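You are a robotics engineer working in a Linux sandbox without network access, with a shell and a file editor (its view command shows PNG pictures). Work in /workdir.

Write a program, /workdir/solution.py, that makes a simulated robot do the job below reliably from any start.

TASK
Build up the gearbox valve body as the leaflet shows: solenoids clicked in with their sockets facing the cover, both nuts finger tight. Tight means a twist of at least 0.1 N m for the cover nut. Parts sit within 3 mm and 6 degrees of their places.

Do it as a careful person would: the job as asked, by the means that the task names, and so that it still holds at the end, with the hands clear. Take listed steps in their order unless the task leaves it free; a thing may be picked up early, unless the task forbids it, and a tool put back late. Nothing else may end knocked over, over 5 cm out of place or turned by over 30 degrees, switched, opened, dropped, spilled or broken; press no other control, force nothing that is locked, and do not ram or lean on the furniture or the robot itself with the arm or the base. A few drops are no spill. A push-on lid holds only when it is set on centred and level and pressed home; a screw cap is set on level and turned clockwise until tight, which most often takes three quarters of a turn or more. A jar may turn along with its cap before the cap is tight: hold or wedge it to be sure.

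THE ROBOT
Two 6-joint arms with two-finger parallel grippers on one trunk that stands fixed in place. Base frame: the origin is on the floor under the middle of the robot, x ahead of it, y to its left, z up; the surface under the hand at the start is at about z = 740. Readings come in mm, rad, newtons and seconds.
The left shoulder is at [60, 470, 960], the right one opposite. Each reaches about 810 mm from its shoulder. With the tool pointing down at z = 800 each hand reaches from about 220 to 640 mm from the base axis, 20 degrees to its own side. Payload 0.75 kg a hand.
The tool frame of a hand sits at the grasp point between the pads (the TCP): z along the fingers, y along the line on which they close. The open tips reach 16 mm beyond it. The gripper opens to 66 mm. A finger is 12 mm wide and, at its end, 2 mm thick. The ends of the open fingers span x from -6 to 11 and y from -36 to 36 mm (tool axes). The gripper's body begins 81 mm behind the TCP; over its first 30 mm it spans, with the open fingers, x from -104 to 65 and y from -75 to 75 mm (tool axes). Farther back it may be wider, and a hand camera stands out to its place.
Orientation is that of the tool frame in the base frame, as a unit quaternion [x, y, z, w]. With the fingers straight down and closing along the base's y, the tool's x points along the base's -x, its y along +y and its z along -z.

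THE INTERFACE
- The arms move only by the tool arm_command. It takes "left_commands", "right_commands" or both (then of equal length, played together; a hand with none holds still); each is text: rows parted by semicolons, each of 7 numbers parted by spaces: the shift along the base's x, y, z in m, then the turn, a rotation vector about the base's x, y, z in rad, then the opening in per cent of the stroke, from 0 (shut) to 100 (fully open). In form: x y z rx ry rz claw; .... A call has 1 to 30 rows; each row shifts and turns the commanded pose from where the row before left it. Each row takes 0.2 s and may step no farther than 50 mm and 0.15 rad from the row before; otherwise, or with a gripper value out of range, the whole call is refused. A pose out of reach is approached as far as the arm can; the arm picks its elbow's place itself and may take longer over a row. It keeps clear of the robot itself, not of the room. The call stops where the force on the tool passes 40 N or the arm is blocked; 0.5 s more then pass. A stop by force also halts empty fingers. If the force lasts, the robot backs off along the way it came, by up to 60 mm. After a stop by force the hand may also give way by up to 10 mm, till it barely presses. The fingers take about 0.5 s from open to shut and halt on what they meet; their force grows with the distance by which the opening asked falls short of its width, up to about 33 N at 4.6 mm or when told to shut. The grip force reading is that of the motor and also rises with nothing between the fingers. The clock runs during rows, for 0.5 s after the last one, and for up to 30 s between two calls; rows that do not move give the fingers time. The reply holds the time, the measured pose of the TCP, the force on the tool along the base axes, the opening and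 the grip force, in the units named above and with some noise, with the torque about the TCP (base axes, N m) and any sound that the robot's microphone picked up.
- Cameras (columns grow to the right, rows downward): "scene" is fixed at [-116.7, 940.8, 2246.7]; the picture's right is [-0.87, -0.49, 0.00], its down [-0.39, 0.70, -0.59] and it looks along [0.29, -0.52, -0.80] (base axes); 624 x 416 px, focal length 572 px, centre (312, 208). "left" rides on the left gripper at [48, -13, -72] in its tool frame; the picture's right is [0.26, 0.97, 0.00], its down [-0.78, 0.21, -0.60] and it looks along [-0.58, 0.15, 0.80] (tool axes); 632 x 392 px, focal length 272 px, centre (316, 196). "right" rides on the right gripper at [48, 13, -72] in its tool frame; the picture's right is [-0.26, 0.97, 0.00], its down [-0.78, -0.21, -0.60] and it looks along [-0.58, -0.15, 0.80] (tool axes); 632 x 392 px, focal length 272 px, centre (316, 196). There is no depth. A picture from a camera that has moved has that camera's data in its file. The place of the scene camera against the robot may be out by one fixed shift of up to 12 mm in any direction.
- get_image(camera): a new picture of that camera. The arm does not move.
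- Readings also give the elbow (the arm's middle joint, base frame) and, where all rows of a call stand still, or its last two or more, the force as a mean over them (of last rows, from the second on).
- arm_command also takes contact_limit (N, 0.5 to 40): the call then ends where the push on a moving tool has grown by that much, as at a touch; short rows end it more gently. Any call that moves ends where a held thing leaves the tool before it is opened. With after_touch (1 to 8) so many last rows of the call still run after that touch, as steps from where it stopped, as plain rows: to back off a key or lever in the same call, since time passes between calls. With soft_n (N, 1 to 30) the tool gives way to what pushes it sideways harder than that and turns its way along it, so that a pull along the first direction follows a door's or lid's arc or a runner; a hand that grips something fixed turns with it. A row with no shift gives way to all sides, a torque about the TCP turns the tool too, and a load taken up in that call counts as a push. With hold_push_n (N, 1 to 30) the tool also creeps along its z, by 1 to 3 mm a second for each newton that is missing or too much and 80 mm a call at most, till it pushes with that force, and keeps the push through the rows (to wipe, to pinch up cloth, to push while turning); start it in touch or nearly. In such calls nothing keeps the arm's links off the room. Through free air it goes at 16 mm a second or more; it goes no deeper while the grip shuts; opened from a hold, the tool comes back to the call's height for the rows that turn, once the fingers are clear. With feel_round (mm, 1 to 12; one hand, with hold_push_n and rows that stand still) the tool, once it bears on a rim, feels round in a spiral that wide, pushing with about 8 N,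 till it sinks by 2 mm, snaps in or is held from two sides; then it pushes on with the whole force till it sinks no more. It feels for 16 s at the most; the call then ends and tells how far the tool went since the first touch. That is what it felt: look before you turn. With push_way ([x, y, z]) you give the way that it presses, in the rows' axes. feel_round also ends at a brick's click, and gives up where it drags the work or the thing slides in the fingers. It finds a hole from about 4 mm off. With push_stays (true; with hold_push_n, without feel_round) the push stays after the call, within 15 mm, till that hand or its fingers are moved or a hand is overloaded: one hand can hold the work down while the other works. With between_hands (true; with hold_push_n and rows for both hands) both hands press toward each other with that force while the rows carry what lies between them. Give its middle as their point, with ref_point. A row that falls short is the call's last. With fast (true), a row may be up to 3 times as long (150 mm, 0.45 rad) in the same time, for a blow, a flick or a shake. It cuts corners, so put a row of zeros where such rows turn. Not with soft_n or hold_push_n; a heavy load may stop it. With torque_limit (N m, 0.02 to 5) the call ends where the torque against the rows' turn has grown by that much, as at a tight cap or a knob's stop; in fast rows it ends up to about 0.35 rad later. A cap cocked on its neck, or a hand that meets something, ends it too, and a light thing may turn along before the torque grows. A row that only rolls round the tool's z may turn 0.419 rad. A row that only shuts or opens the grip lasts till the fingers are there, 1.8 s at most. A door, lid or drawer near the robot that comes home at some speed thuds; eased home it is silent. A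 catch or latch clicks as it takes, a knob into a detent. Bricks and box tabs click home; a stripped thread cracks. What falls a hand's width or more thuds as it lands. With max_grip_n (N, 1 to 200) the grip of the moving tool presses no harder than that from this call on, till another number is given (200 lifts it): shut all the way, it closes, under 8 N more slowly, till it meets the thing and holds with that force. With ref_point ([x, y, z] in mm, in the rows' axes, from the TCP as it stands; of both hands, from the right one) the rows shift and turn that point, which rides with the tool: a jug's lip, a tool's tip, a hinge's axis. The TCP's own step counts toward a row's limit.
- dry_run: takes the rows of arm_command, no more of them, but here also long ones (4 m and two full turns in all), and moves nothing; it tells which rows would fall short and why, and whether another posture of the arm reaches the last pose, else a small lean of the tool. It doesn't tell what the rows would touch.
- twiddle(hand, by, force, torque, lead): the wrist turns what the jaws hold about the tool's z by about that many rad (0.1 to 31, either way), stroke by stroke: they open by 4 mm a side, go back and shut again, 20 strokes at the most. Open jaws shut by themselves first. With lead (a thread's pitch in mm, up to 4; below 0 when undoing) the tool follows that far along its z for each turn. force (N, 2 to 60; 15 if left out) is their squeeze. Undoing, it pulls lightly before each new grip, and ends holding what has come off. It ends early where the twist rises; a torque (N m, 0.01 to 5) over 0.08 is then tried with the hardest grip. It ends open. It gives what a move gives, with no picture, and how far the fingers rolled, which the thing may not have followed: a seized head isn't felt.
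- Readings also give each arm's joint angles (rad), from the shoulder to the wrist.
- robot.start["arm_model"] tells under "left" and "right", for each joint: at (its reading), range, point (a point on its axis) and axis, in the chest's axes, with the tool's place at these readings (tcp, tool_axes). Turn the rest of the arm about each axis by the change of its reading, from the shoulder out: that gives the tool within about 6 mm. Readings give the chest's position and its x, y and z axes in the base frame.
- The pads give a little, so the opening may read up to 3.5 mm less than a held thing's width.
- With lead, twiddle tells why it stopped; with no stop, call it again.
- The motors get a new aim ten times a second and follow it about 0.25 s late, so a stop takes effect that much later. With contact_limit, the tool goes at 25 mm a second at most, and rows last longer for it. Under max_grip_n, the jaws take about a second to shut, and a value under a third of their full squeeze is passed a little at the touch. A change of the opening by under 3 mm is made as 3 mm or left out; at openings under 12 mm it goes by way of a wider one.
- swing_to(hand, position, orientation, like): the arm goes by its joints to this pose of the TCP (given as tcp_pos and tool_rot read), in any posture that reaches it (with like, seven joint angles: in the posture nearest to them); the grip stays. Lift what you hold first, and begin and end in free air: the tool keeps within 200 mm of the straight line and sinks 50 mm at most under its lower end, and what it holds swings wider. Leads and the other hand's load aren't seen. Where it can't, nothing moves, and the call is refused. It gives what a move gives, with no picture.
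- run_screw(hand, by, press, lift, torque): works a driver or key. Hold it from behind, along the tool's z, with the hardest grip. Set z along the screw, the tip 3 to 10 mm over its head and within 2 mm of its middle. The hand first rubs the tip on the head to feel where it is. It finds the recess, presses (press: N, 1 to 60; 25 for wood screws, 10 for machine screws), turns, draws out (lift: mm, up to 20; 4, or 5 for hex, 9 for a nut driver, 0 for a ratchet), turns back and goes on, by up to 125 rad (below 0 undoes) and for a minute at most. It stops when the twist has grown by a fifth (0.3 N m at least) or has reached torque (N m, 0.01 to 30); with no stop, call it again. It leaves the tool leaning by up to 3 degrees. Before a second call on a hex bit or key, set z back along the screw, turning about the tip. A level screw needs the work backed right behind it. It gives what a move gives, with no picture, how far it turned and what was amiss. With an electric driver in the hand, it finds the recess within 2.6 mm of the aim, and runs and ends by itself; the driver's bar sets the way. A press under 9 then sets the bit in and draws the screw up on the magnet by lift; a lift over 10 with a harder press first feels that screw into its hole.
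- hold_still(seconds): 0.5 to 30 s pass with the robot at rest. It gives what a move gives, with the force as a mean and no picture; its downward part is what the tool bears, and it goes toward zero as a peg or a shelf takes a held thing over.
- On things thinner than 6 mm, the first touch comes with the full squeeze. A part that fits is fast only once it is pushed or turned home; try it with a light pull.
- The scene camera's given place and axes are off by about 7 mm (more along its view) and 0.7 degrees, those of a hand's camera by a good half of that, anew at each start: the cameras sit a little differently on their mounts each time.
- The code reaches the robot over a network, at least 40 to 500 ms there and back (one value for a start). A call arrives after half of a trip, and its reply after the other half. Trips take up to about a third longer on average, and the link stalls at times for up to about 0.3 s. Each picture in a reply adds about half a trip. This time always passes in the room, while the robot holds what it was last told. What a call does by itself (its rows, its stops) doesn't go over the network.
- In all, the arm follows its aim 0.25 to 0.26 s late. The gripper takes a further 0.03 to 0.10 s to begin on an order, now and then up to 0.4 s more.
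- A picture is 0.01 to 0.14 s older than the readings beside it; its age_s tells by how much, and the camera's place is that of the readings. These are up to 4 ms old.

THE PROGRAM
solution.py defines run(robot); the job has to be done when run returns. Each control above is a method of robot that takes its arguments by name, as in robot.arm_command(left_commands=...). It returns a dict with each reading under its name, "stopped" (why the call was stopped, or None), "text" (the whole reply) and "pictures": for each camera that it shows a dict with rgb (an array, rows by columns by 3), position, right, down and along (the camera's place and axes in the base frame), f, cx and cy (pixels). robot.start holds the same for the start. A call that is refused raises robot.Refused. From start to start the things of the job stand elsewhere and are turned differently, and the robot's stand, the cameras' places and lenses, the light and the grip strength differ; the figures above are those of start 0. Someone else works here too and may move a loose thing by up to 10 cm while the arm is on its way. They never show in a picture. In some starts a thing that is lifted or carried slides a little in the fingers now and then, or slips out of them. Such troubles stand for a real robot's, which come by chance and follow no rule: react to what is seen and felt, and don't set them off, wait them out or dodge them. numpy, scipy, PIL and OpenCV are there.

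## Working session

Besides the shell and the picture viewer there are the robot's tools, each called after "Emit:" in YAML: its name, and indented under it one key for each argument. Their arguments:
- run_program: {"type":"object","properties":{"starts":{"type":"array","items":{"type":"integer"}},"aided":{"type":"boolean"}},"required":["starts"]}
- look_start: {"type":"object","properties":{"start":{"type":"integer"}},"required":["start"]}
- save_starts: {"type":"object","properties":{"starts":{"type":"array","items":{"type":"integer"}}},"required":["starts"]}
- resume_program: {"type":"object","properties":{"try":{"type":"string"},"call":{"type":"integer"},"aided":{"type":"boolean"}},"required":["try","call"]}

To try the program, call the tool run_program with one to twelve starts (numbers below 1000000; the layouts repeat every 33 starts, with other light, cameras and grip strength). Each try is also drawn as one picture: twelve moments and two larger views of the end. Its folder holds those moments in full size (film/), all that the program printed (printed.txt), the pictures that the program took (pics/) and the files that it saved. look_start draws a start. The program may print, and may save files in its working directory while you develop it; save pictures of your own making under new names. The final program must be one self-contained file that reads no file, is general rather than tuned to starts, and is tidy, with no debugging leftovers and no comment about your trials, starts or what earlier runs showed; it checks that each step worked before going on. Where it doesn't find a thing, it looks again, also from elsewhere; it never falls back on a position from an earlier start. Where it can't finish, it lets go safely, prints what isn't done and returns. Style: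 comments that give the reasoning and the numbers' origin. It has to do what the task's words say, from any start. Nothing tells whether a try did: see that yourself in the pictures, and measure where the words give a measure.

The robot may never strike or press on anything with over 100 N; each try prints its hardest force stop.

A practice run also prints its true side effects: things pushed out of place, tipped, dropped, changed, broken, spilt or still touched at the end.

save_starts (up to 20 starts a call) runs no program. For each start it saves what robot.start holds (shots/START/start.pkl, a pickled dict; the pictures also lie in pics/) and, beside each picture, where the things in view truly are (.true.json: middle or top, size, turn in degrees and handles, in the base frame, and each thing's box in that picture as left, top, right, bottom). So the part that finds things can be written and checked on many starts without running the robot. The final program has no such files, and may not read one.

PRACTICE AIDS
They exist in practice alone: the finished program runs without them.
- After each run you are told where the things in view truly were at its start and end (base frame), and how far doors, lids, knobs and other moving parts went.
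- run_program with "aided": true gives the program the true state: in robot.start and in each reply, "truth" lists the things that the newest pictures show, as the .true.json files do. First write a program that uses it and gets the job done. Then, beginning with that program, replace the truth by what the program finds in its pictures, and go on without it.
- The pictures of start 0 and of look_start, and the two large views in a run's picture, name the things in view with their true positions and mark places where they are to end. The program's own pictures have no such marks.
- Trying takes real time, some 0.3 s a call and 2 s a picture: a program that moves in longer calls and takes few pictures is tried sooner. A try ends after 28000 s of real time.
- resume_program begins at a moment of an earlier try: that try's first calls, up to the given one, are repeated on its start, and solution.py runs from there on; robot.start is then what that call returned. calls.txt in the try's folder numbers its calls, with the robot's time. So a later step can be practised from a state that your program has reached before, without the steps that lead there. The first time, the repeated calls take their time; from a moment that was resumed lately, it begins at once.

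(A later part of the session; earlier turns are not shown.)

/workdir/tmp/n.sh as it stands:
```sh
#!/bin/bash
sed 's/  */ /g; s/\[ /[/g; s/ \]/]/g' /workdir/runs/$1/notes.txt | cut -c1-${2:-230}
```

Emit:
run_program:
  starts: [1,5,7,12]
  aided: true

```text
start 1: the program ran to its end; ended at 511 s after 286 calls; force stops 0; side effects: none; picture: runs/032_start1/film.png
truly, at the start (base frame, mm): accumulator piston middle [514.0, -132.0, 752.0], turned -68.0 degrees; coil spring middle [385.0, -164.0, 762.0], turned -61.0 degrees; accumulator piston middle [620.0, -99.0, 752.0], turned -56.0 degrees; coil spring middle [410.0, -208.0, 762.0], turned -61.0 degrees; accumulator piston middle [571.0, -254.0, 752.0], turned -73.0 degrees; coil spring middle [360.0, -120.0, 762.0], turned -61.0 degrees; oil screen middle [309.0, -132.0, 766.0], turned -61.0 degrees; oil screen middle [329.0, -167.0, 766.0], turned -61.0 degrees; feed pipe middle [362.0, -225.0, 772.0], turned -61.0 degrees; accumulator cover middle [636.0, 365.0, 755.0], turned -77.0 degrees; shift solenoid middle [412.0, 407.0, 781.0], turned -53.0 degrees; shift solenoid middle [442.0, 367.0, 781.0], turned -53.0 degrees; shift solenoid middle [472.0, 327.0, 781.0], turned -53.0 degrees; shift solenoid middle [361.0, 369.0, 781.0], turned -53.0 degrees; shift solenoid middle [391.0, 329.0, 781.0], turned -53.0 degrees; shift solenoid middle [421.0, 289.0, 781.0], turned -53.0 degrees
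truly, at the end (base frame, mm): accumulator piston middle [514.0, -132.0, 752.0], turned -68.0 degrees; coil spring middle [385.0, -164.0, 762.0], turned -61.0 degrees; accumulator piston middle [620.0, -99.0, 752.0], turned -56.0 degrees; coil spring middle [410.0, -208.0, 762.0], turned -61.0 degrees; accumulator piston middle [571.0, -254.0, 752.0], turned -73.0 degrees; coil spring middle [360.0, -121.0, 762.0], turned -61.0 degrees; oil screen middle [309.0, -132.0, 766.0], turned -61.0 degrees; oil screen middle [329.0, -167.0, 766.0], turned -61.0 degrees; feed pipe middle [443.0, -18.0, 794.0], turned 89.0 degrees; accumulator cover middle [636.0, 365.0, 755.0], turned -77.0 degrees; shift solenoid middle [412.0, 407.0, 781.0], turned -53.0 degrees; shift solenoid middle [442.0, 367.0, 781.0], turned -53.0 degrees; shift solenoid middle [537.0, 59.0, 803.0], turned -90.0 degrees; shift solenoid middle [537.0, -25.0, 803.0], turned -88.0 degrees; shift solenoid middle [391.0, 329.0, 781.0], turned -53.0 degrees; shift solenoid middle [421.0, 289.0, 781.0], turned -53.0 degrees
solenoid orange ok
solenoid green ok
pipe brass ok

start 5: the program ran to its end; ended at 466 s after 302 calls; force stops 0; side effects: none; picture: runs/032_start5/film.png
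truly, at the start (base frame, mm): accumulator piston middle [518.0, -137.0, 752.0], turned -94.0 degrees; coil spring middle [430.0, -189.0, 762.0], turned -101.0 degrees; accumulator piston middle [571.0, -236.0, 752.0], turned -72.0 degrees; coil spring middle [421.0, -238.0, 762.0], turned -101.0 degrees; accumulator piston middle [641.0, -291.0, 752.0], turned -84.0 degrees; coil spring middle [439.0, -140.0, 762.0], turned -101.0 degrees; oil screen middle [393.0, -116.0, 766.0], turned -101.0 degrees; oil screen middle [385.0, -155.0, 766.0], turned -101.0 degrees; feed pipe middle [373.0, -221.0, 772.0], turned -101.0 degrees; accumulator cover middle [582.0, 398.0, 755.0], turned -87.0 degrees; shift solenoid middle [472.0, 372.0, 781.0], turned -83.0 degrees; shift solenoid middle [479.0, 322.0, 781.0], turned -83.0 degrees; shift solenoid middle [485.0, 273.0, 781.0], turned -83.0 degrees; shift solenoid middle [409.0, 364.0, 781.0], turned -83.0 degrees; shift solenoid middle [415.0, 314.0, 781.0], turned -83.0 degrees; shift solenoid middle [422.0, 265.0, 781.0], turned -83.0 degrees
truly, at the end (base frame, mm): accumulator piston middle [518.0, -137.0, 752.0], turned -94.0 degrees; coil spring middle [431.0, -191.0, 762.0], turned -101.0 degrees; accumulator piston middle [571.0, -236.0, 752.0], turned -72.0 degrees; coil spring middle [422.0, -240.0, 762.0], turned -101.0 degrees; accumulator piston middle [641.0, -291.0, 752.0], turned -84.0 degrees; coil spring middle [441.0, -142.0, 762.0], turned -101.0 degrees; oil screen middle [395.0, -117.0, 766.0], turned -101.0 degrees; oil screen middle [387.0, -157.0, 766.0], turned -101.0 degrees; feed pipe middle [443.0, -18.0, 794.0], turned 90.0 degrees; accumulator cover middle [582.0, 398.0, 755.0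], turned -87.0 degrees; shift solenoid middle [472.0, 372.0, 781.0], turned -83.0 degrees; shift solenoid middle [479.0, 322.0, 781.0], turned -83.0 degrees; shift solenoid middle [537.0, 59.0, 803.0], turned -90.0 degrees; shift solenoid middle [537.0, -25.0, 803.0], turned -90.0 degrees; shift solenoid middle [415.0, 314.0, 781.0], turned -83.0 degrees; shift solenoid middle [422.0, 264.0, 781.0], turned -83.0 degrees
solenoid orange ok
solenoid green ok
pipe brass ok

start 7: the program ran to its end; ended at 1021 s after 678 calls; force stops 0; side effects: none; picture: runs/032_start7/film.png
truly, at the start (base frame, mm): accumulator piston middle [514.0, -257.0, 752.0], turned -97.0 degrees; coil spring middle [402.0, -297.0, 762.0], turned -65.0 degrees; accumulator piston middle [572.0, -229.0, 752.0], turned -76.0 degrees; coil spring middle [422.0, -343.0, 762.0], turned -65.0 degrees; accumulator piston middle [701.0, -271.0, 752.0], turned -69.0 degrees; coil spring middle [381.0, -252.0, 762.0], turned -65.0 degrees; oil screen middle [329.0, -259.0, 766.0], turned -65.0 degrees; oil screen middle [346.0, -296.0, 766.0], turned -65.0 degrees; feed pipe middle [374.0, -356.0, 772.0], turned -65.0 degrees; accumulator cover middle [669.0, 131.0, 755.0], turned -80.0 degrees; shift solenoid middle [474.0, 302.0, 781.0], turned -119.0 degrees; shift solenoid middle [449.0, 258.0, 781.0], turned -119.0 degrees; shift solenoid middle [425.0, 215.0, 781.0], turned -119.0 degrees; shift solenoid middle [418.0, 333.0, 781.0], turned -119.0 degrees; shift solenoid middle [393.0, 289.0, 781.0], turned -119.0 degrees; shift solenoid middle [369.0, 246.0, 781.0], turned -119.0 degrees
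truly, at the end (base frame, mm): accumulator piston middle [514.0, -257.0, 752.0], turned -97.0 degrees; coil spring middle [402.0, -298.0, 762.0], turned -65.0 degrees; accumulator piston middle [572.0, -229.0, 752.0], turned -76.0 degrees; coil spring middle [422.0, -343.0, 762.0], turned -65.0 degrees; accumulator piston middle [701.0, -271.0, 752.0], turned -69.0 degrees; coil spring middle [381.0, -252.0, 762.0], turned -65.0 degrees; oil screen middle [329.0, -259.0, 766.0], turned -65.0 degrees; oil screen middle [346.0, -295.0, 766.0], turned -65.0 degrees; feed pipe middle [443.0, -118.0, 794.0], turned -90.0 degrees; accumulator cover middle [669.0, 131.0, 755.0], turned -80.0 degrees; shift solenoid middle [465.0, 188.0, 753.0], turned 134.0 degrees; shift solenoid middle [537.0, -125.0, 803.0], turned -89.0 degrees; cover nut middle [676.0, -216.0, 746.0], turned -74.0 degrees; cover nut middle [764.0, -296.0, 746.0], turned -102.0 degrees; solenoid holder middle [425.0, 272.0, 755.0], turned -119.0 degrees; spring holder middle [379.0, -308.0, 749.0], turned -65.0 degrees
solenoid orange ok
solenoid green none was found within reach
pipe brass ok

start 12: the program ran to its end; ended at 499 s after 281 calls; force stops 0; side effects: none; picture: runs/032_start12/film.png
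truly, at the start (base frame, mm): accumulator piston middle [653.0, -161.0, 752.0], turned -114.0 degrees; coil spring middle [493.0, -330.0, 762.0], turned -96.0 degrees; accumulator piston middle [558.0, -269.0, 752.0], turned -71.0 degrees; coil spring middle [487.0, -380.0, 762.0], turned -96.0 degrees; accumulator piston middle [653.0, -398.0, 752.0], turned -113.0 degrees; coil spring middle [498.0, -280.0, 762.0], turned -96.0 degrees; oil screen middle [450.0, -260.0, 766.0], turned -96.0 degrees; oil screen middle [446.0, -300.0, 766.0], turned -96.0 degrees; feed pipe middle [439.0, -366.0, 772.0], turned -96.0 degrees; accumulator cover middle [673.0, 136.0, 755.0], turned -89.0 degrees; shift solenoid middle [464.0, 295.0, 781.0], turned -79.0 degrees; shift solenoid middle [473.0, 246.0, 781.0], turned -79.0 degrees; shift solenoid middle [483.0, 197.0, 781.0], turned -79.0 degrees; shift solenoid middle [401.0, 282.0, 781.0], turned -79.0 degrees; shift solenoid middle [410.0, 233.0, 781.0], turned -79.0 degrees; shift solenoid middle [420.0, 184.0, 781.0], turned -79.0 degrees
truly, at the end (base frame, mm): accumulator piston middle [653.0, -161.0, 752.0], turned -114.0 degrees; coil spring middle [493.0, -330.0, 762.0], turned -96.0 degrees; accumulator piston middle [558.0, -269.0, 752.0], turned -71.0 degrees; accumulator piston middle [653.0, -398.0, 752.0], turned -113.0 degrees; coil spring middle [498.0, -280.0, 762.0], turned -96.0 degrees; oil screen middle [450.0, -260.0, 766.0], turned -96.0 degrees; oil screen middle [446.0, -300.0, 766.0], turned -96.0 degrees; feed pipe middle [443.0, -118.0, 794.0], turned -90.0 degrees; accumulator cover middle [673.0, 136.0, 755.0], turned -89.0 degrees; shift solenoid middle [463.0, 295.0, 781.0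], turned -79.0 degrees; shift solenoid middle [473.0, 246.0, 781.0], turned -79.0 degrees; shift solenoid middle [537.0, -41.0, 803.0], turned -90.0 degrees; shift solenoid middle [537.0, -125.0, 803.0], turned -89.0 degrees; shift solenoid middle [410.0, 233.0, 781.0], turned -79.0 degrees; shift solenoid middle [420.0, 184.0, 781.0], turned -79.0 degrees; cover nut middle [633.0, -248.0, 746.0], turned -123.0 degrees
solenoid orange ok
solenoid green ok
pipe brass ok
```

```bash
cd /workdir/tmp; for s in 1 5 12 7; do echo == $s; ./n.sh 032_start$s 170 | tail -n +5 | grep -E "^[a-zA-Z]|#|over|width" | uniq | awk '/^search/{if(n++>1)next} !/^search/{n=0} {print}' | cut -c1-150; done
```

```text
== 1
 width 26.6 [0.19 0.16 0. -0.05 -0.08 -0.19]
dropped solenoid [-125.04 382.15 83.66]
search left [('sol', 'ora', 1, 1.31, -127, 422, -52, 31, True), ('sol', 'ora', 2, 0.74, -124, 419, -52, 42, False), ('sol', 'ora', 0, 0.31, -136, 423,
solenoid orange left stop [-127.98 290.38] [-40. 49.99 52.66] 4.08 0.0 107.0 call 81 turnover
 width 37.2 [-0.24 -0.03 -0.68 -0.02 0.02 -0.01]
 over 0 [-0.32 0.68 -0.62 0.06 0.16 -0.16] 302.76
solenoid orange left [49.9 -105.] [-15. 40. 0. 0.] 7.72 0.0 0.0 call 102 
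 width 26.4 [0.72 0.09 0.39 -0.2 0.06 0.03]
 over 0 [-0.49 -0.61 -0.43 0.02 0.26 -0.04] 580.37
 #125 t=221.8 arm_command None ['heard: snap']
 width 26.8 [0.95 -0.18 -0.15 -0.18 -0.21 -0.09]
dropped solenoid [-117.51 143.4 -46.37]
search left [('sol', 'gre', 1, 1.42, -89, 173, -52, -71, True), ('sol', 'gre', 2, 0.46, -88, 174, -52, -73, False)] 0
solenoid green left stop [-165. 40.02] [10. 270. 10. 89.92 24. 1.] 15.09 0.0 0.0 call 150 turnover
 width 36.8 [0.29 -0.06 0.3 -0.25 0.23 0.06]
search left [('sol', 'gre', 1, 1.41, -166, 37, -52, -90, True), ('sol', 'gre', 2, 0.36, -168, 38, -52, -86, False)] 0
solenoid green left stop [-16.54 247.98] [-35. 54.95 -6.06] 4.57 0.0 107.0 call 173 turnover
 width 36.8 [-0.1 -2.51 -1.22 -0.37 -0.18 -0.14]
 over 0 [0.14 -0.94 0.99 -0.09 0.01 0.16] 560.14
 over 0 [-0.29 0.32 -1.16 0.03 0.16 0.16] 563.31
solenoid green left [49.9 -21.] [-10. 20. 0. 0.] 4.1 0.0 0.0 call 207 
 width 26.4 [0.21 0.63 0.68 -0.11 -0.12 0.]
 over 0 [0.29 0.54 -0.91 0.02 -0.13 0.16] 579.51
 #231 t=398.8 arm_command None ['heard: snap']
 width 8.6 [-0.24 -1.1 -0.77 0.1 0.23 -0.08]
dropped pipe [-25.63 -341.13 -13.21]
search right [('pip', 'bra', 1, 1.01, 4, -328, -52, 61, True)] 0
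pipe brass right [-49.2 -98.] [30. -60.03 -0.] 10.69 0.0 0.0 call 255 turnover
 width 52.6 [1.71 0.4 -1.29 0.08 -0.33 0.33]
 over 0 [-0.12 -0.09 -0.56 0.2 -0.02 -0.01] 498.89
cpu 31.6
== 5
 width 26.5 [0.63 0.44 -0.54 -0.16 -0.18 -0.14]
dropped solenoid [-90.26 373.63 75.27]
search left [('sol', 'ora', 1, 1.18, -117, 316, -52, -109, True), ('sol', 'ora', 2, 0.59, -119, 317, -52, -103, False)] 0
solenoid orange left stop [-165. 40.01] [-10. 270. -10. 89.95 -24. 0.] 25.45 0.0 0.0 call 80 turnover
 width 15.1 [0.04 0.78 -0.74 0.24 -0.02 -0.08]
search left [('sol', 'ora', 1, 1.59, -165, 36, -52, -91, True), ('sol', 'ora', 2, 0.64, -168, 36, -52, -85, False)] 0
solenoid orange left stop [-77.94 284.02] [-35. 54.95 -98.34] 5.72 0.0 107.0 call 104 turnover
 width 36.9 [-0.45 -0.87 0.18 -0.35 -0.06 0.14]
 over 0 [-0.19 0.68 -0.27 -0.02 0.04 -0.16] 510.98
solenoid orange left [49.9 -105.] [-20. 40. 0. 0.] 8.5 0.0 0.0 call 124 
 width 26.6 [0.05 0.42 -0.02 0.17 0.3 0.07]
 over 0 [0.87 -1.24 0.54 -0.22 0.2 -0.08] 578.48
 #158 t=241.8 arm_command None ['heard: snap']
 width 26.5 [-0.14 0.04 0.15 -0.15 0.04 0.21]
dropped solenoid [-164.77 7.78 0.]
search left [('sol', 'gre', 2, 0.5, -242, -111, -52, 44, False)] 1
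search left [('sol', 'gre', 2, 0.99, -242, -111, -52, 44, True)] 0
solenoid green left stop [-77.94 284.02] [45. -44.83 -8.34] 3.17 0.0 -107.0 call 190 turnover
 width 36.9 [-0.3 -0.49 0.01 -0.21 -0.23 -0.13]
 over 0 [-0.97 -0.14 -0.15 -0.02 0.31 0.23] 372.9
solenoid green left [49.9 -21.] [-10. 20. 0. 0.] 6.21 0.0 0.0 call 213 
 width 26.5 [0.45 0.16 0.55 -0.04 0.19 -0.18]
 over 0 [0.19 0.44 2.68 -0.05 0.01 0.04] 586.56
 #241 t=366.3 arm_command None ['heard: snap']
 width 8.5 [-0.2 -0.38 -1.08 0.02 0.02 -0.15]
dropped pipe [-168.94 -203.92 4.42]
search right [('pip', 'bra', 1, 0.95, -163, -184, -52, 82, True), ('pip', 'bra', 0, 0.35, -167, -186, -52, 22, False), ('pip', 'bra', 0, 0.32, -159, -
pipe brass left [-49.2 -98.] [35. -55.02 -0.] 6.91 0.0 0.0 call 266 turnover
 width 52.6 [1.21 -1.03 -1.37 -0.1 -0.21 0.41]
 over 0 [0.29 0.39 0.21 0.08 -0.17 -0.34] 531.35
 over 0 [-0.66 -0.36 0.91 -0.12 -0.1 -0.47] 531.38
cpu 33.2
== 12
 width 26.5 [-0.17 0.42 -0.67 -0.2 0.06 0.39]
dropped solenoid [-23.39 406.26 -76.19]
search left [('sol', 'ora', 2, 1.41, 1, 381, -52, 15, True), ('sol', 'ora', 1, 0.72, 0, 385, -52, 6, False), ('sol', 'ora', 0, 0.24, -25, 393, -52, 59
solenoid orange left stop [-88.89 301.98] [30. -60.06 -11.52] 5.49 0.0 -107.0 call 82 turnover
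 width 37.1 [-2.1 -0.6 0.38 -0.06 0.44 0.04]
 over 0 [-0.39 0.64 -0.68 0.16 0.07 0.04] 360.75
solenoid orange left stop [49.9 -21.] [-15. 45. 0. 0.] 16.72 0.0 0.0 call 110 
 width 26.4 [-0.38 -0.42 -0.3 0.09 0.16 -0.2]
 over 0 [-0.08 -0.36 -0.47 0.21 0.21 -0.06] 588.17
solenoid orange right [49.9 -105.] [15. 25. 0. 0.] 2.56 0.0 0.0 call 138 
 width 26.5 [0.46 -0.01 1.59 -0.25 -0.26 -0.1]
 over 0 [-0.4 -0.69 -0.32 -0.15 0.21 0.08] 523.61
 #165 t=290.2 arm_command None ['heard: snap']
 width 26.5 [-0.52 0.02 -0.84 0.21 0.2 0.03]
dropped solenoid [67.15 240.89 117.]
search left [('sol', 'gre', 0, 1.4, 53, 235, -52, 48, True), ('sol', 'gre', 0, 1.2, 52, 235, -22, 48, False)] 0
solenoid green left [49.9 -21.] [-10. 50. 0. 0.] 9.39 0.0 0.0 call 191 
 width 26.4 [-0.13 0.86 -1.06 0.25 0.18 -0.09]
 over 0 [-1.08 0.71 -2.42 0.43 0.35 -0.06] 580.2
 #215 t=372.4 arm_command None ['heard: snap']
 width 8.5 [0.59 -0.42 0.12 -0.11 -0.37 -0.41]
dropped pipe [-152.95 -128.46 0.]
search right [('pip', 'bra', 1, 0.66, -162, -162, -52, -100, True), ('pip', 'bra', 0, 0.22, -157, -161, -34, 148, False)] 0
pipe brass right [-49.2 -98.] [40. -50.01 -0.] 4.95 0.0 0.0 call 240 turnover
 width 52.4 [0.63 0.26 -0.26 0.08 -0.18 -0.16]
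 over 0 [-0.17 -0.38 -0.27 0.15 -0. -0.] 409.56
cpu 24.91
== 7
 width 26.6 [0.41 0.05 0.32 0.16 -0.19 -0.14]
dropped solenoid [-101.77 391.13 131.42]
search left [('sol', 'ora', 2, 1.17, -131, 501, -52, 132, True), ('sol', 'ora', 1, 0.26, -137, 495, -52, 134, False)] 0
solenoid orange left stop [-70.69 351.05] [40. -49.96 -0.65] 4.44 0.0 -107.0 call 81 turnover
 width 37.1 [0.13 0.28 0.58 0.09 0.01 0.05]
 over 0 [0.55 0.41 -1.87 0.17 -0.02 -0.28] 390.84
solenoid orange left stop [49.9 63.] [-10. 20. 0. 0.] 24.01 0.0 0.0 call 104 
 width 26.5 [-0.03 -0.33 -0.51 -0.03 0.18 0.05]
 over 0 [-0.57 1.36 -3.97 0.52 0.06 -0.27] 586.89
 over 0 [-0.52 -0.12 -0.71 0.15 0.45 -0.13] 589.28
solenoid orange right [49.9 -105.] [15. 55. 0. 0.] 11.83 0.0 0.0 call 142 
 width 26.5 [1.45 0.53 -0.67 0.44 -0.17 0.19]
 over 0 [0.17 -0.02 -1.24 -0.26 -0.05 0.13] 447.13
 #168 t=244.7 arm_command None ['heard: snap']
 width 26.6 [0.14 0.56 0.81 0.08 0.3 -0.1]
dropped solenoid [-50.32 184.42 72.57]
search left [('sol', 'gre', 1, 0.81, -28, 208, -52, 44, True), ('sol', 'gre', 2, 0.26, -24, 204, -52, 57, False)] 0
search left [] 1
FAILED none was found within reach
 width 8.6 [0.59 0.29 -0.16 -0.06 -0.07 0.25]
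dropped pipe [-42.14 -268.88 -51.08]
search right [('pip', 'bra', 1, 1.46, 11, -284, -52, -101, True), ('pip', 'bra', 0, 0.43, 14, -286, -34, 145, False)] 0
pipe brass right [-49.2 -98.] [40. -50. -0.] 3.5 0.0 0.0 call 641 turnover
 width 52.6 [0.24 0.69 -0.37 0.35 0.04 -0.15]
 over 0 [-0.06 0.9 -0.29 -0.03 0.26 0.04] 417.83
cpu 116.48
```

```bash
cd /workdir; ls; ls src tmp | head -100; wc -l src/*.py; cat tmp/build.sh
```

```text
pics
runs
shots
solution.py
src
start0
tmp
src:
a_geom.py
b_vision.py
c_arm.py
d_parts.py
e_plan.py
f_job.py
x1.py
x2.py
x3.py
x4.py
x5.py
x6.py
x7.py
x8.py
x9.py
xa.py
xb.py
xc.py
xd.py
xq.py
xr.py
xs.py
z_dev.py

tmp:
V.pkl
V2.pkl
V3.pkl
V4.pkl
V5.pkl
a.png
a16.py
a17.py
a18.py
a19.py
a20.py
a21.py
a22.py
a23.py
a24.py
a25.py
a26.py
a27.py
a28.py
a29.py
a30.py
a31.py
a32.py
a33.py
a34.py
an1.py
an10.py
an11.py
an12.py
an13.py
an14.py
an15.py
an2.py
an3.py
an4.py
an5.py
an6.py
an7.py
an8.py
an9.py
b.png
b1.py
b2.py
b3.py
b4.py
b5.py
b6.py
b7.py
b8.py
b9.py
ba.py
ba2.py
build.sh
c.png
d.py
det.py
ed.py
ex.py
ex2.py
f1.py
f2.py
f3.py
fing.pkl
g.py
j.py
k1.py
k10.py
k11.py
k12.py
k2.py
k3.py
k4.py
k5.py
k6.py
    88 src/a_geom.py
   189 src/b_vision.py
   306 src/c_arm.py
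   351 src/d_parts.py
   264 src/e_plan.py
   539 src/f_job.py
    41 src/x1.py
    44 src/x2.py
    58 src/x3.py
    53 src/x4.py
    20 src/x5.py
    12 src/x6.py
     7 src/x7.py
    21 src/x8.py
     6 src/x9.py
    36 src/xa.py
    35 src/xb.py
    54 src/xc.py
    18 src/xd.py
     9 src/xq.py
     5 src/xr.py
    40 src/xs.py
    35 src/z_dev.py
  2231 total
#!/bin/bash
cd /workdir/src; cat [a-h]_*.py $1 z_dev.py > ../solution.py; python3 -m py_compile ../solution.py; rm -rf ../__pycache__
```

```bash
cd /workdir; cat src/a_geom.py src/b_vision.py
```

```text
import collections
import contextlib
import copy
import functools
import itertools

import cv2
import numpy as np
from scipy.optimize import least_squares
from scipy.spatial.transform import Rotation

DEG = np.pi / 180
TABLE = -52.0  # the body's top lies 52 mm over the bench


class Trouble(Exception):
    """A step could not be done."""


# ---------------------------------------------------------------- poses (4 x 4 matrices)

def at(x=0.0, y=0.0, z=0.0):
    return np.array([[1, 0, 0, x], [0, 1, 0, y], [0, 0, 1, z], [0, 0, 0, 1.0]])


def rx(a):
    c, s = np.cos(a), np.sin(a)
    return np.array([[1, 0, 0, 0], [0, c, -s, 0], [0, s, c, 0], [0, 0, 0, 1.0]])


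def ry(a):
    c, s = np.cos(a), np.sin(a)
    return np.array([[c, 0, s, 0], [0, 1, 0, 0], [-s, 0, c, 0], [0, 0, 0, 1.0]])


def rz(a):
    c, s = np.cos(a), np.sin(a)
    return np.array([[c, -s, 0, 0], [s, c, 0, 0], [0, 0, 1, 0], [0, 0, 0, 1.0]])


def pose(R, p):
    T = np.eye(4)
    T[:3, :3], T[:3, 3] = R, p
    return T


def inv(T):
    return pose(T[:3, :3].T, -T[:3, :3].T @ T[:3, 3])


def apply(T, points):
    return np.asarray(points, float) @ T[:3, :3].T + T[:3, 3]


def nudge(T, d):
    """T shifted by d[:3] and turned about its own origin by the rotation vector d[3:]."""
    return pose(cv2.Rodrigues(np.array(d[3:], float))[0] @ T[:3, :3], T[:3, 3] + d[:3])


def gap(A, B):
    """The d for which nudge(A, d) is B."""
    return np.r_[B[:3, 3] - A[:3, 3], Rotation.from_matrix(B[:3, :3] @ A[:3, :3].T).as_rotvec()]


def heading(T):
    return np.arctan2(T[1, 0], T[0, 0])


def unit(v):
    return v / (np.linalg.norm(v, axis=-1, keepdims=True) + 1e-12)


def pointing(azimuth, tilt=0.0, lean=0.0):
    """Fingers down, tipped by tilt towards the azimuth (about the closing line), then by lean to its left."""
    return rz(azimuth) @ ry(np.pi - tilt) @ rx(-lean)


# ---------------------------------------------------------------- the valve body
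# Measured by bundle adjustment on hand camera pictures. Rows are x, y; the radii are those of the chamfers' rims.

SOLENOID_HOLES = [(49.9, 105.0 - 42 * i) for i in range(6)]
BORES = [(-34.2, 75.1 - 40 * i) for i in range(3)]
SCREEN_HOLES = [(0.8, -80.0), (0.8, -115.0)]
PIPE_HOLES = [(-49.2, -76.0), (-49.2, -120.0)]
STUDS, STUD_TOP = [(-34.2, 113.1), (-34.2, -42.9)], 36.5
HOLES = np.array([(*c, r) for cs, r in ((SOLENOID_HOLES, 8.95), (BORES, 16.05), (SCREEN_HOLES, 8.05), (PIPE_HOLES, 6.12))
                  for c in cs])
BODY_X, BODY_Y = (-69.3, 74.8), 135.15


# ---------------------------------------------------------------- fitting outlines to pictures

class View:
    """A picture together with the pose of its camera (x right, y down, z along), and the hand's pose and opening."""

    def __init__(self, rgb, f, centre, T, tool, width):
        self.rgb, self.f, self.centre, self.T = rgb.astype(np.float32), f, np.array(centre) - 0.5, T
        self.tool, self.width, self.masks = tool, width, {}

    def project(self, points):
        d = (points - self.T[:3, 3]) @ self.T[:3, :3]
        return self.centre + self.f * d[..., :2] / np.maximum(d[..., 2:], 1.0)

    def shows(self, uv):
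        return ((uv > 2) & (uv < np.array(self.rgb.shape[1::-1]) - 3)).all(-1)

    def plan(self, image, z, corner, size, step):
        """The image as seen from above, taken to lie at height z; rows run along x and columns along y."""
        x, y = np.meshgrid(*(c + np.arange(0, s, step) for c, s in zip(corner, size)), indexing="ij")
        return sample(image, self.project(np.stack([x, y, np.full_like(x, z)], -1)))


def sample(image, uv):
    uv = uv.astype(np.float32)
    return cv2.remap(image, uv[..., 0], uv[..., 1], cv2.INTER_LINEAR, borderValue=(np.nan,) * 4)


def circle(x, y, z, radius, count):
    """Edge points as rows of place and direction. Outlines run anticlockwise, seen from above, round the darker side."""
    a = np.arange(count) * 2 * np.pi / count
    c, s, o = np.cos(a), np.sin(a), np.zeros(count)
    return np.stack([x + radius * c, y + radius * s, z + o, -s, c, o], 1)


def line(a, b, count):
    a, b = np.array(a, float), np.array(b, float)
    return np.c_[a + np.outer((np.arange(count) + 0.5) / count, b - a), np.tile(unit(b - a), (count, 1))]


def backwards(edges):
    return edges * [1, 1, 1, -1, -1, -1]


def edge_normals(view, T, edges):
    """Places of the edge points, their pixels, and the picture's normals towards the brighter side."""
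    places = apply(T, edges[:, :3])
    uv = view.project(places)
    along = unit(view.project(places + 0.1 * edges[:, 3:] @ T[:3, :3].T) - uv)
    return places, uv, along[:, ::-1] * [-1, 1]


def find_edges(image, uv, normal, reach):
    """The offset of the best edge along each normal, to a fraction of a pixel; its slope; the level behind it.

    In a grey image only rising edges count, in a colour image any change does.
    """
    s = np.arange(-reach - 3, reach + 3.01, 0.5)
    rays = uv[:, None] + normal[:, None] * s[:, None]
    profile = sum(sample(image, rays + k * (normal[:, ::-1] * [1, -1])[:, None]) for k in (-1, 0, 1)) / 3
    slope, peaks = np.zeros_like(profile), np.zeros(profile.shape[:2])
    slope[:, 2:-2] = np.nan_to_num(profile[:, 4:] - profile[:, :-4] + profile[:, 3:-1] - profile[:, 1:-3]) / 3
    if image.ndim == 3:
        slope, profile = np.linalg.norm(slope, axis=2), profile[..., 0]
    peaks[:, 1:-1] = slope[:, 1:-1] * (slope[:, 1:-1] >= np.maximum(slope[:, 2:], slope[:, :-2]))
    peaks[:, abs(s) > reach] = 0
    i, j = np.arange(len(uv)), np.clip((peaks * np.exp(-0.5 * (s / reach) ** 2)).argmax(1), 1, len(s) - 2)
    a, b, c = slope[i, j - 1], peaks[i, j], slope[i, j + 1]
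    offset = s[j] + 0.25 * np.clip((a - c) / (a - 2 * b + c - 1e-9), -1, 1)
    return offset, b, np.nan_to_num(profile[i, np.minimum(j + 6, len(s) - 1)])


def spread(*sigmas):
    """The covariance for these standard deviations of a pose (shifts and turns, as for nudge)."""
    return np.diag(np.square(sigmas))


class Fit:
    """The pose T of a thing, from moving its outline onto the edges in a picture.

    outline(T) gives the edge points that show, in the thing's frame, good(slope, level) tells which measured edges
    count, and cov how far the pose may be off the guess. hits is the number of points that end within a pixel of
    an edge, share their part of those in the picture.
    """

    def __init__(self, view, image, outline, good, guess, cov, reaches, start=None):
        prior = np.linalg.inv(cov)
        self.T, self.cov, self.hits, self.share = guess if start is None else start, cov, 0, 0.0
        for reach in reaches:
            edges = outline(self.T)
            if len(edges) < 6:
                self.hits, self.share = 0, 0.0
                return
            _, uv, normal = edge_normals(view, self.T, edges)
            offset, slope, level = find_edges(image, uv, normal, reach)
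            shown = view.shows(uv)
            ok = good(slope, level) & shown
            target, normal = (uv + normal * offset[:, None])[ok], normal[ok]
            for _ in range(4):
                places = apply(self.T, edges[ok, :3])
                d = apply(inv(view.T), places)
                miss = ((target - view.project(places)) * normal).sum(1)
                g = (np.c_[normal, -(normal * d[:, :2]).sum(1) / d[:, 2]] * view.f / d[:, 2:]) @ view.T[:3, :3].T
                J = np.c_[g, np.cross(places - self.T[:3, 3], g)]
                # Neighbouring points share their errors, so each counts as if it were good to one pixel only.
                weighted = J / (1 + (miss * 4 / reach) ** 2)[:, None]
                self.cov = np.linalg.inv(weighted.T @ J + prior)
                self.T = nudge(self.T, self.cov @ (weighted.T @ miss - prior @ gap(guess, self.T)))
            self.hits = int((abs(miss) < 1).sum())
            self.share = self.hits / max(shown.sum(), 20)


def body_lines():
    """The body's outline and its five printed Z-shaped channels, each 2.8 mm wide."""
    (x0, x1), y = BODY_X, BODY_Y
    edges = [line((x1, y - 12, 0), (x1, 12 - y, 0), 40), line((x0, 12 - y, 0), (x0, y - 12, 0), 40),
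             line((x0 + 12, y, 0), (x1 - 12, y, 0), 24), line((x1 - 12, -y, 0), (x0 + 12, -y, 0), 24)]
    for (_, y), bend in zip(SOLENOID_HOLES, (20, 13, 6, 20, 13)):
        for a, b in (((29, y), (bend + 3, y)), ((bend, y + 3), (bend, y + 15)), ((bend - 3, y + 18), (-2, y + 18))):
            middle = line((*a, 0), (*b, 0), int(np.hypot(*np.subtract(a, b)) / 3))
            side = np.c_[1.39 * np.cross(middle[:, 3:], [0, 0, 1]), np.zeros((len(middle), 3))]
            edges += [middle + side, backwards(middle - side)]
    return np.vstack(edges)


BODY_LINES = body_lines()
BODY_RIMS = np.vstack([circle(x, y, 0, r, int(8 + 1.5 * r)) for x, y, r in HOLES])


def body_outline(eye):
    """Only the near half of a hole's rim is sharp: the far half runs into the lit chamfer."""
    near = (unit(eye - BODY_RIMS[:, :3]) * np.cross(BODY_RIMS[:, 3:], [0, 0, 1])).sum(1) > -0.1
    return np.vstack([BODY_LINES, BODY_RIMS[near]])


def bright_edge(slope, level):
    ok = slope > 0.04 * level + 2
    return ok & (level > 0.7 * np.percentile(level[ok], 70)) if ok.any() else ok


def fit_body(view, guess, cov, reaches, hidden=None):
    """In the blue channel the grey top is much brighter than the wood, the holes and the fingers."""
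    edges = body_outline(apply(inv(guess), view.T[:3, 3]))
    edges = edges[~hidden(edges[:, :3])] if hidden else edges
    return Fit(view, view.rgb[..., 2].copy(), lambda T: edges, bright_edge, guess, cov, reaches)


def search_body(view):
    """Finds the body anywhere within 350 mm of the frame's origin by its pattern of dark holes."""
    step, corner = 2.0, np.array([-350.0, -350.0])
    top = np.nan_to_num(np.log(view.plan(np.ascontiguousarray(view.rgb[..., 2]), 0, corner, (700, 700), step) + 25), nan=4.0)
    grid = np.stack(np.meshgrid(np.arange(-100, 101, step), np.arange(-160, 161, step), indexing="ij"), -1)
    guesses = []
    for yaw in np.arange(-21, 22, 3) * DEG:
        d = np.linalg.norm((grid @ rz(yaw)[:2, :2])[:, :, None] - HOLES[:, :2], axis=3) - HOLES[:, 2]
        round_it, inside = (d > 1) & (d < 7), d < -1
        score = cv2.filter2D(top, -1, (round_it / round_it.sum((0, 1)) - inside / inside.sum((0, 1))).sum(2))
        best = np.unravel_index(score.argmax(), score.shape)
        guesses.append((score[best], at(*(corner + step * np.array(best))) @ rz(yaw)))
    guesses.sort(key=lambda g: -g[0])
    fits = [fit_body(view, T, spread(40, 40, 40, 0.15, 0.15, 0.15), (12, 8, 6, 4, 3, 2)) for _, T in guesses[:4]]
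    return max(fits, key=lambda fit: fit.hits)


def finger_edges():
    """The outline of the open fingers' last 25 mm (inner edge, tip, outer edge), fitted to hand camera pictures."""
    edges = []
    for side in (-1, 1):
        a, b, c = np.array([[-0.35, 33 * side, 16.3], [9.35, 33 * side, 16.3], [9.35, 35.5 * side, 16.3]])
        inner, outer = np.array([[-0.36, 0.10 * side, -1], [0.21, 0.42 * side, -1]])
        finger = np.vstack([line(a + 25 * inner, a + 3 * inner, 14), line(a + [1.5, 0, 0], b - [1.5, 0, 0], 10),
                            line(c + 4 * outer, c + 25 * outer, 14)])
        edges.append(finger if side < 0 else backwards(finger))
    return np.vstack(edges)


def fit_fingers(view, image):
    """The tool's pose in a view whose camera stands at its nominal place in the tool frame."""
    edges = finger_edges()
    dim = np.log(image + 15)

    def contrast(T):
        _, uv, normal = edge_normals(view, T, edges)
        return np.nansum(np.minimum(sample(dim, (uv + 3 * normal)[None]) - sample(dim, (uv - 3 * normal)[None]), 0.4))

    guess = max((at(*d) for d in itertools.product(range(-10, 11, 2), range(-10, 11, 2), range(-12, 13, 4))), key=contrast)
    # The cameras' mounts are off by some millimetres but by less than half a degree.
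    return Fit(view, image, lambda T: edges, lambda slope, level: slope > 4, guess, spread(8, 8, 8, 0.007, 0.007, 0.007), (8, 5, 3, 2))
```

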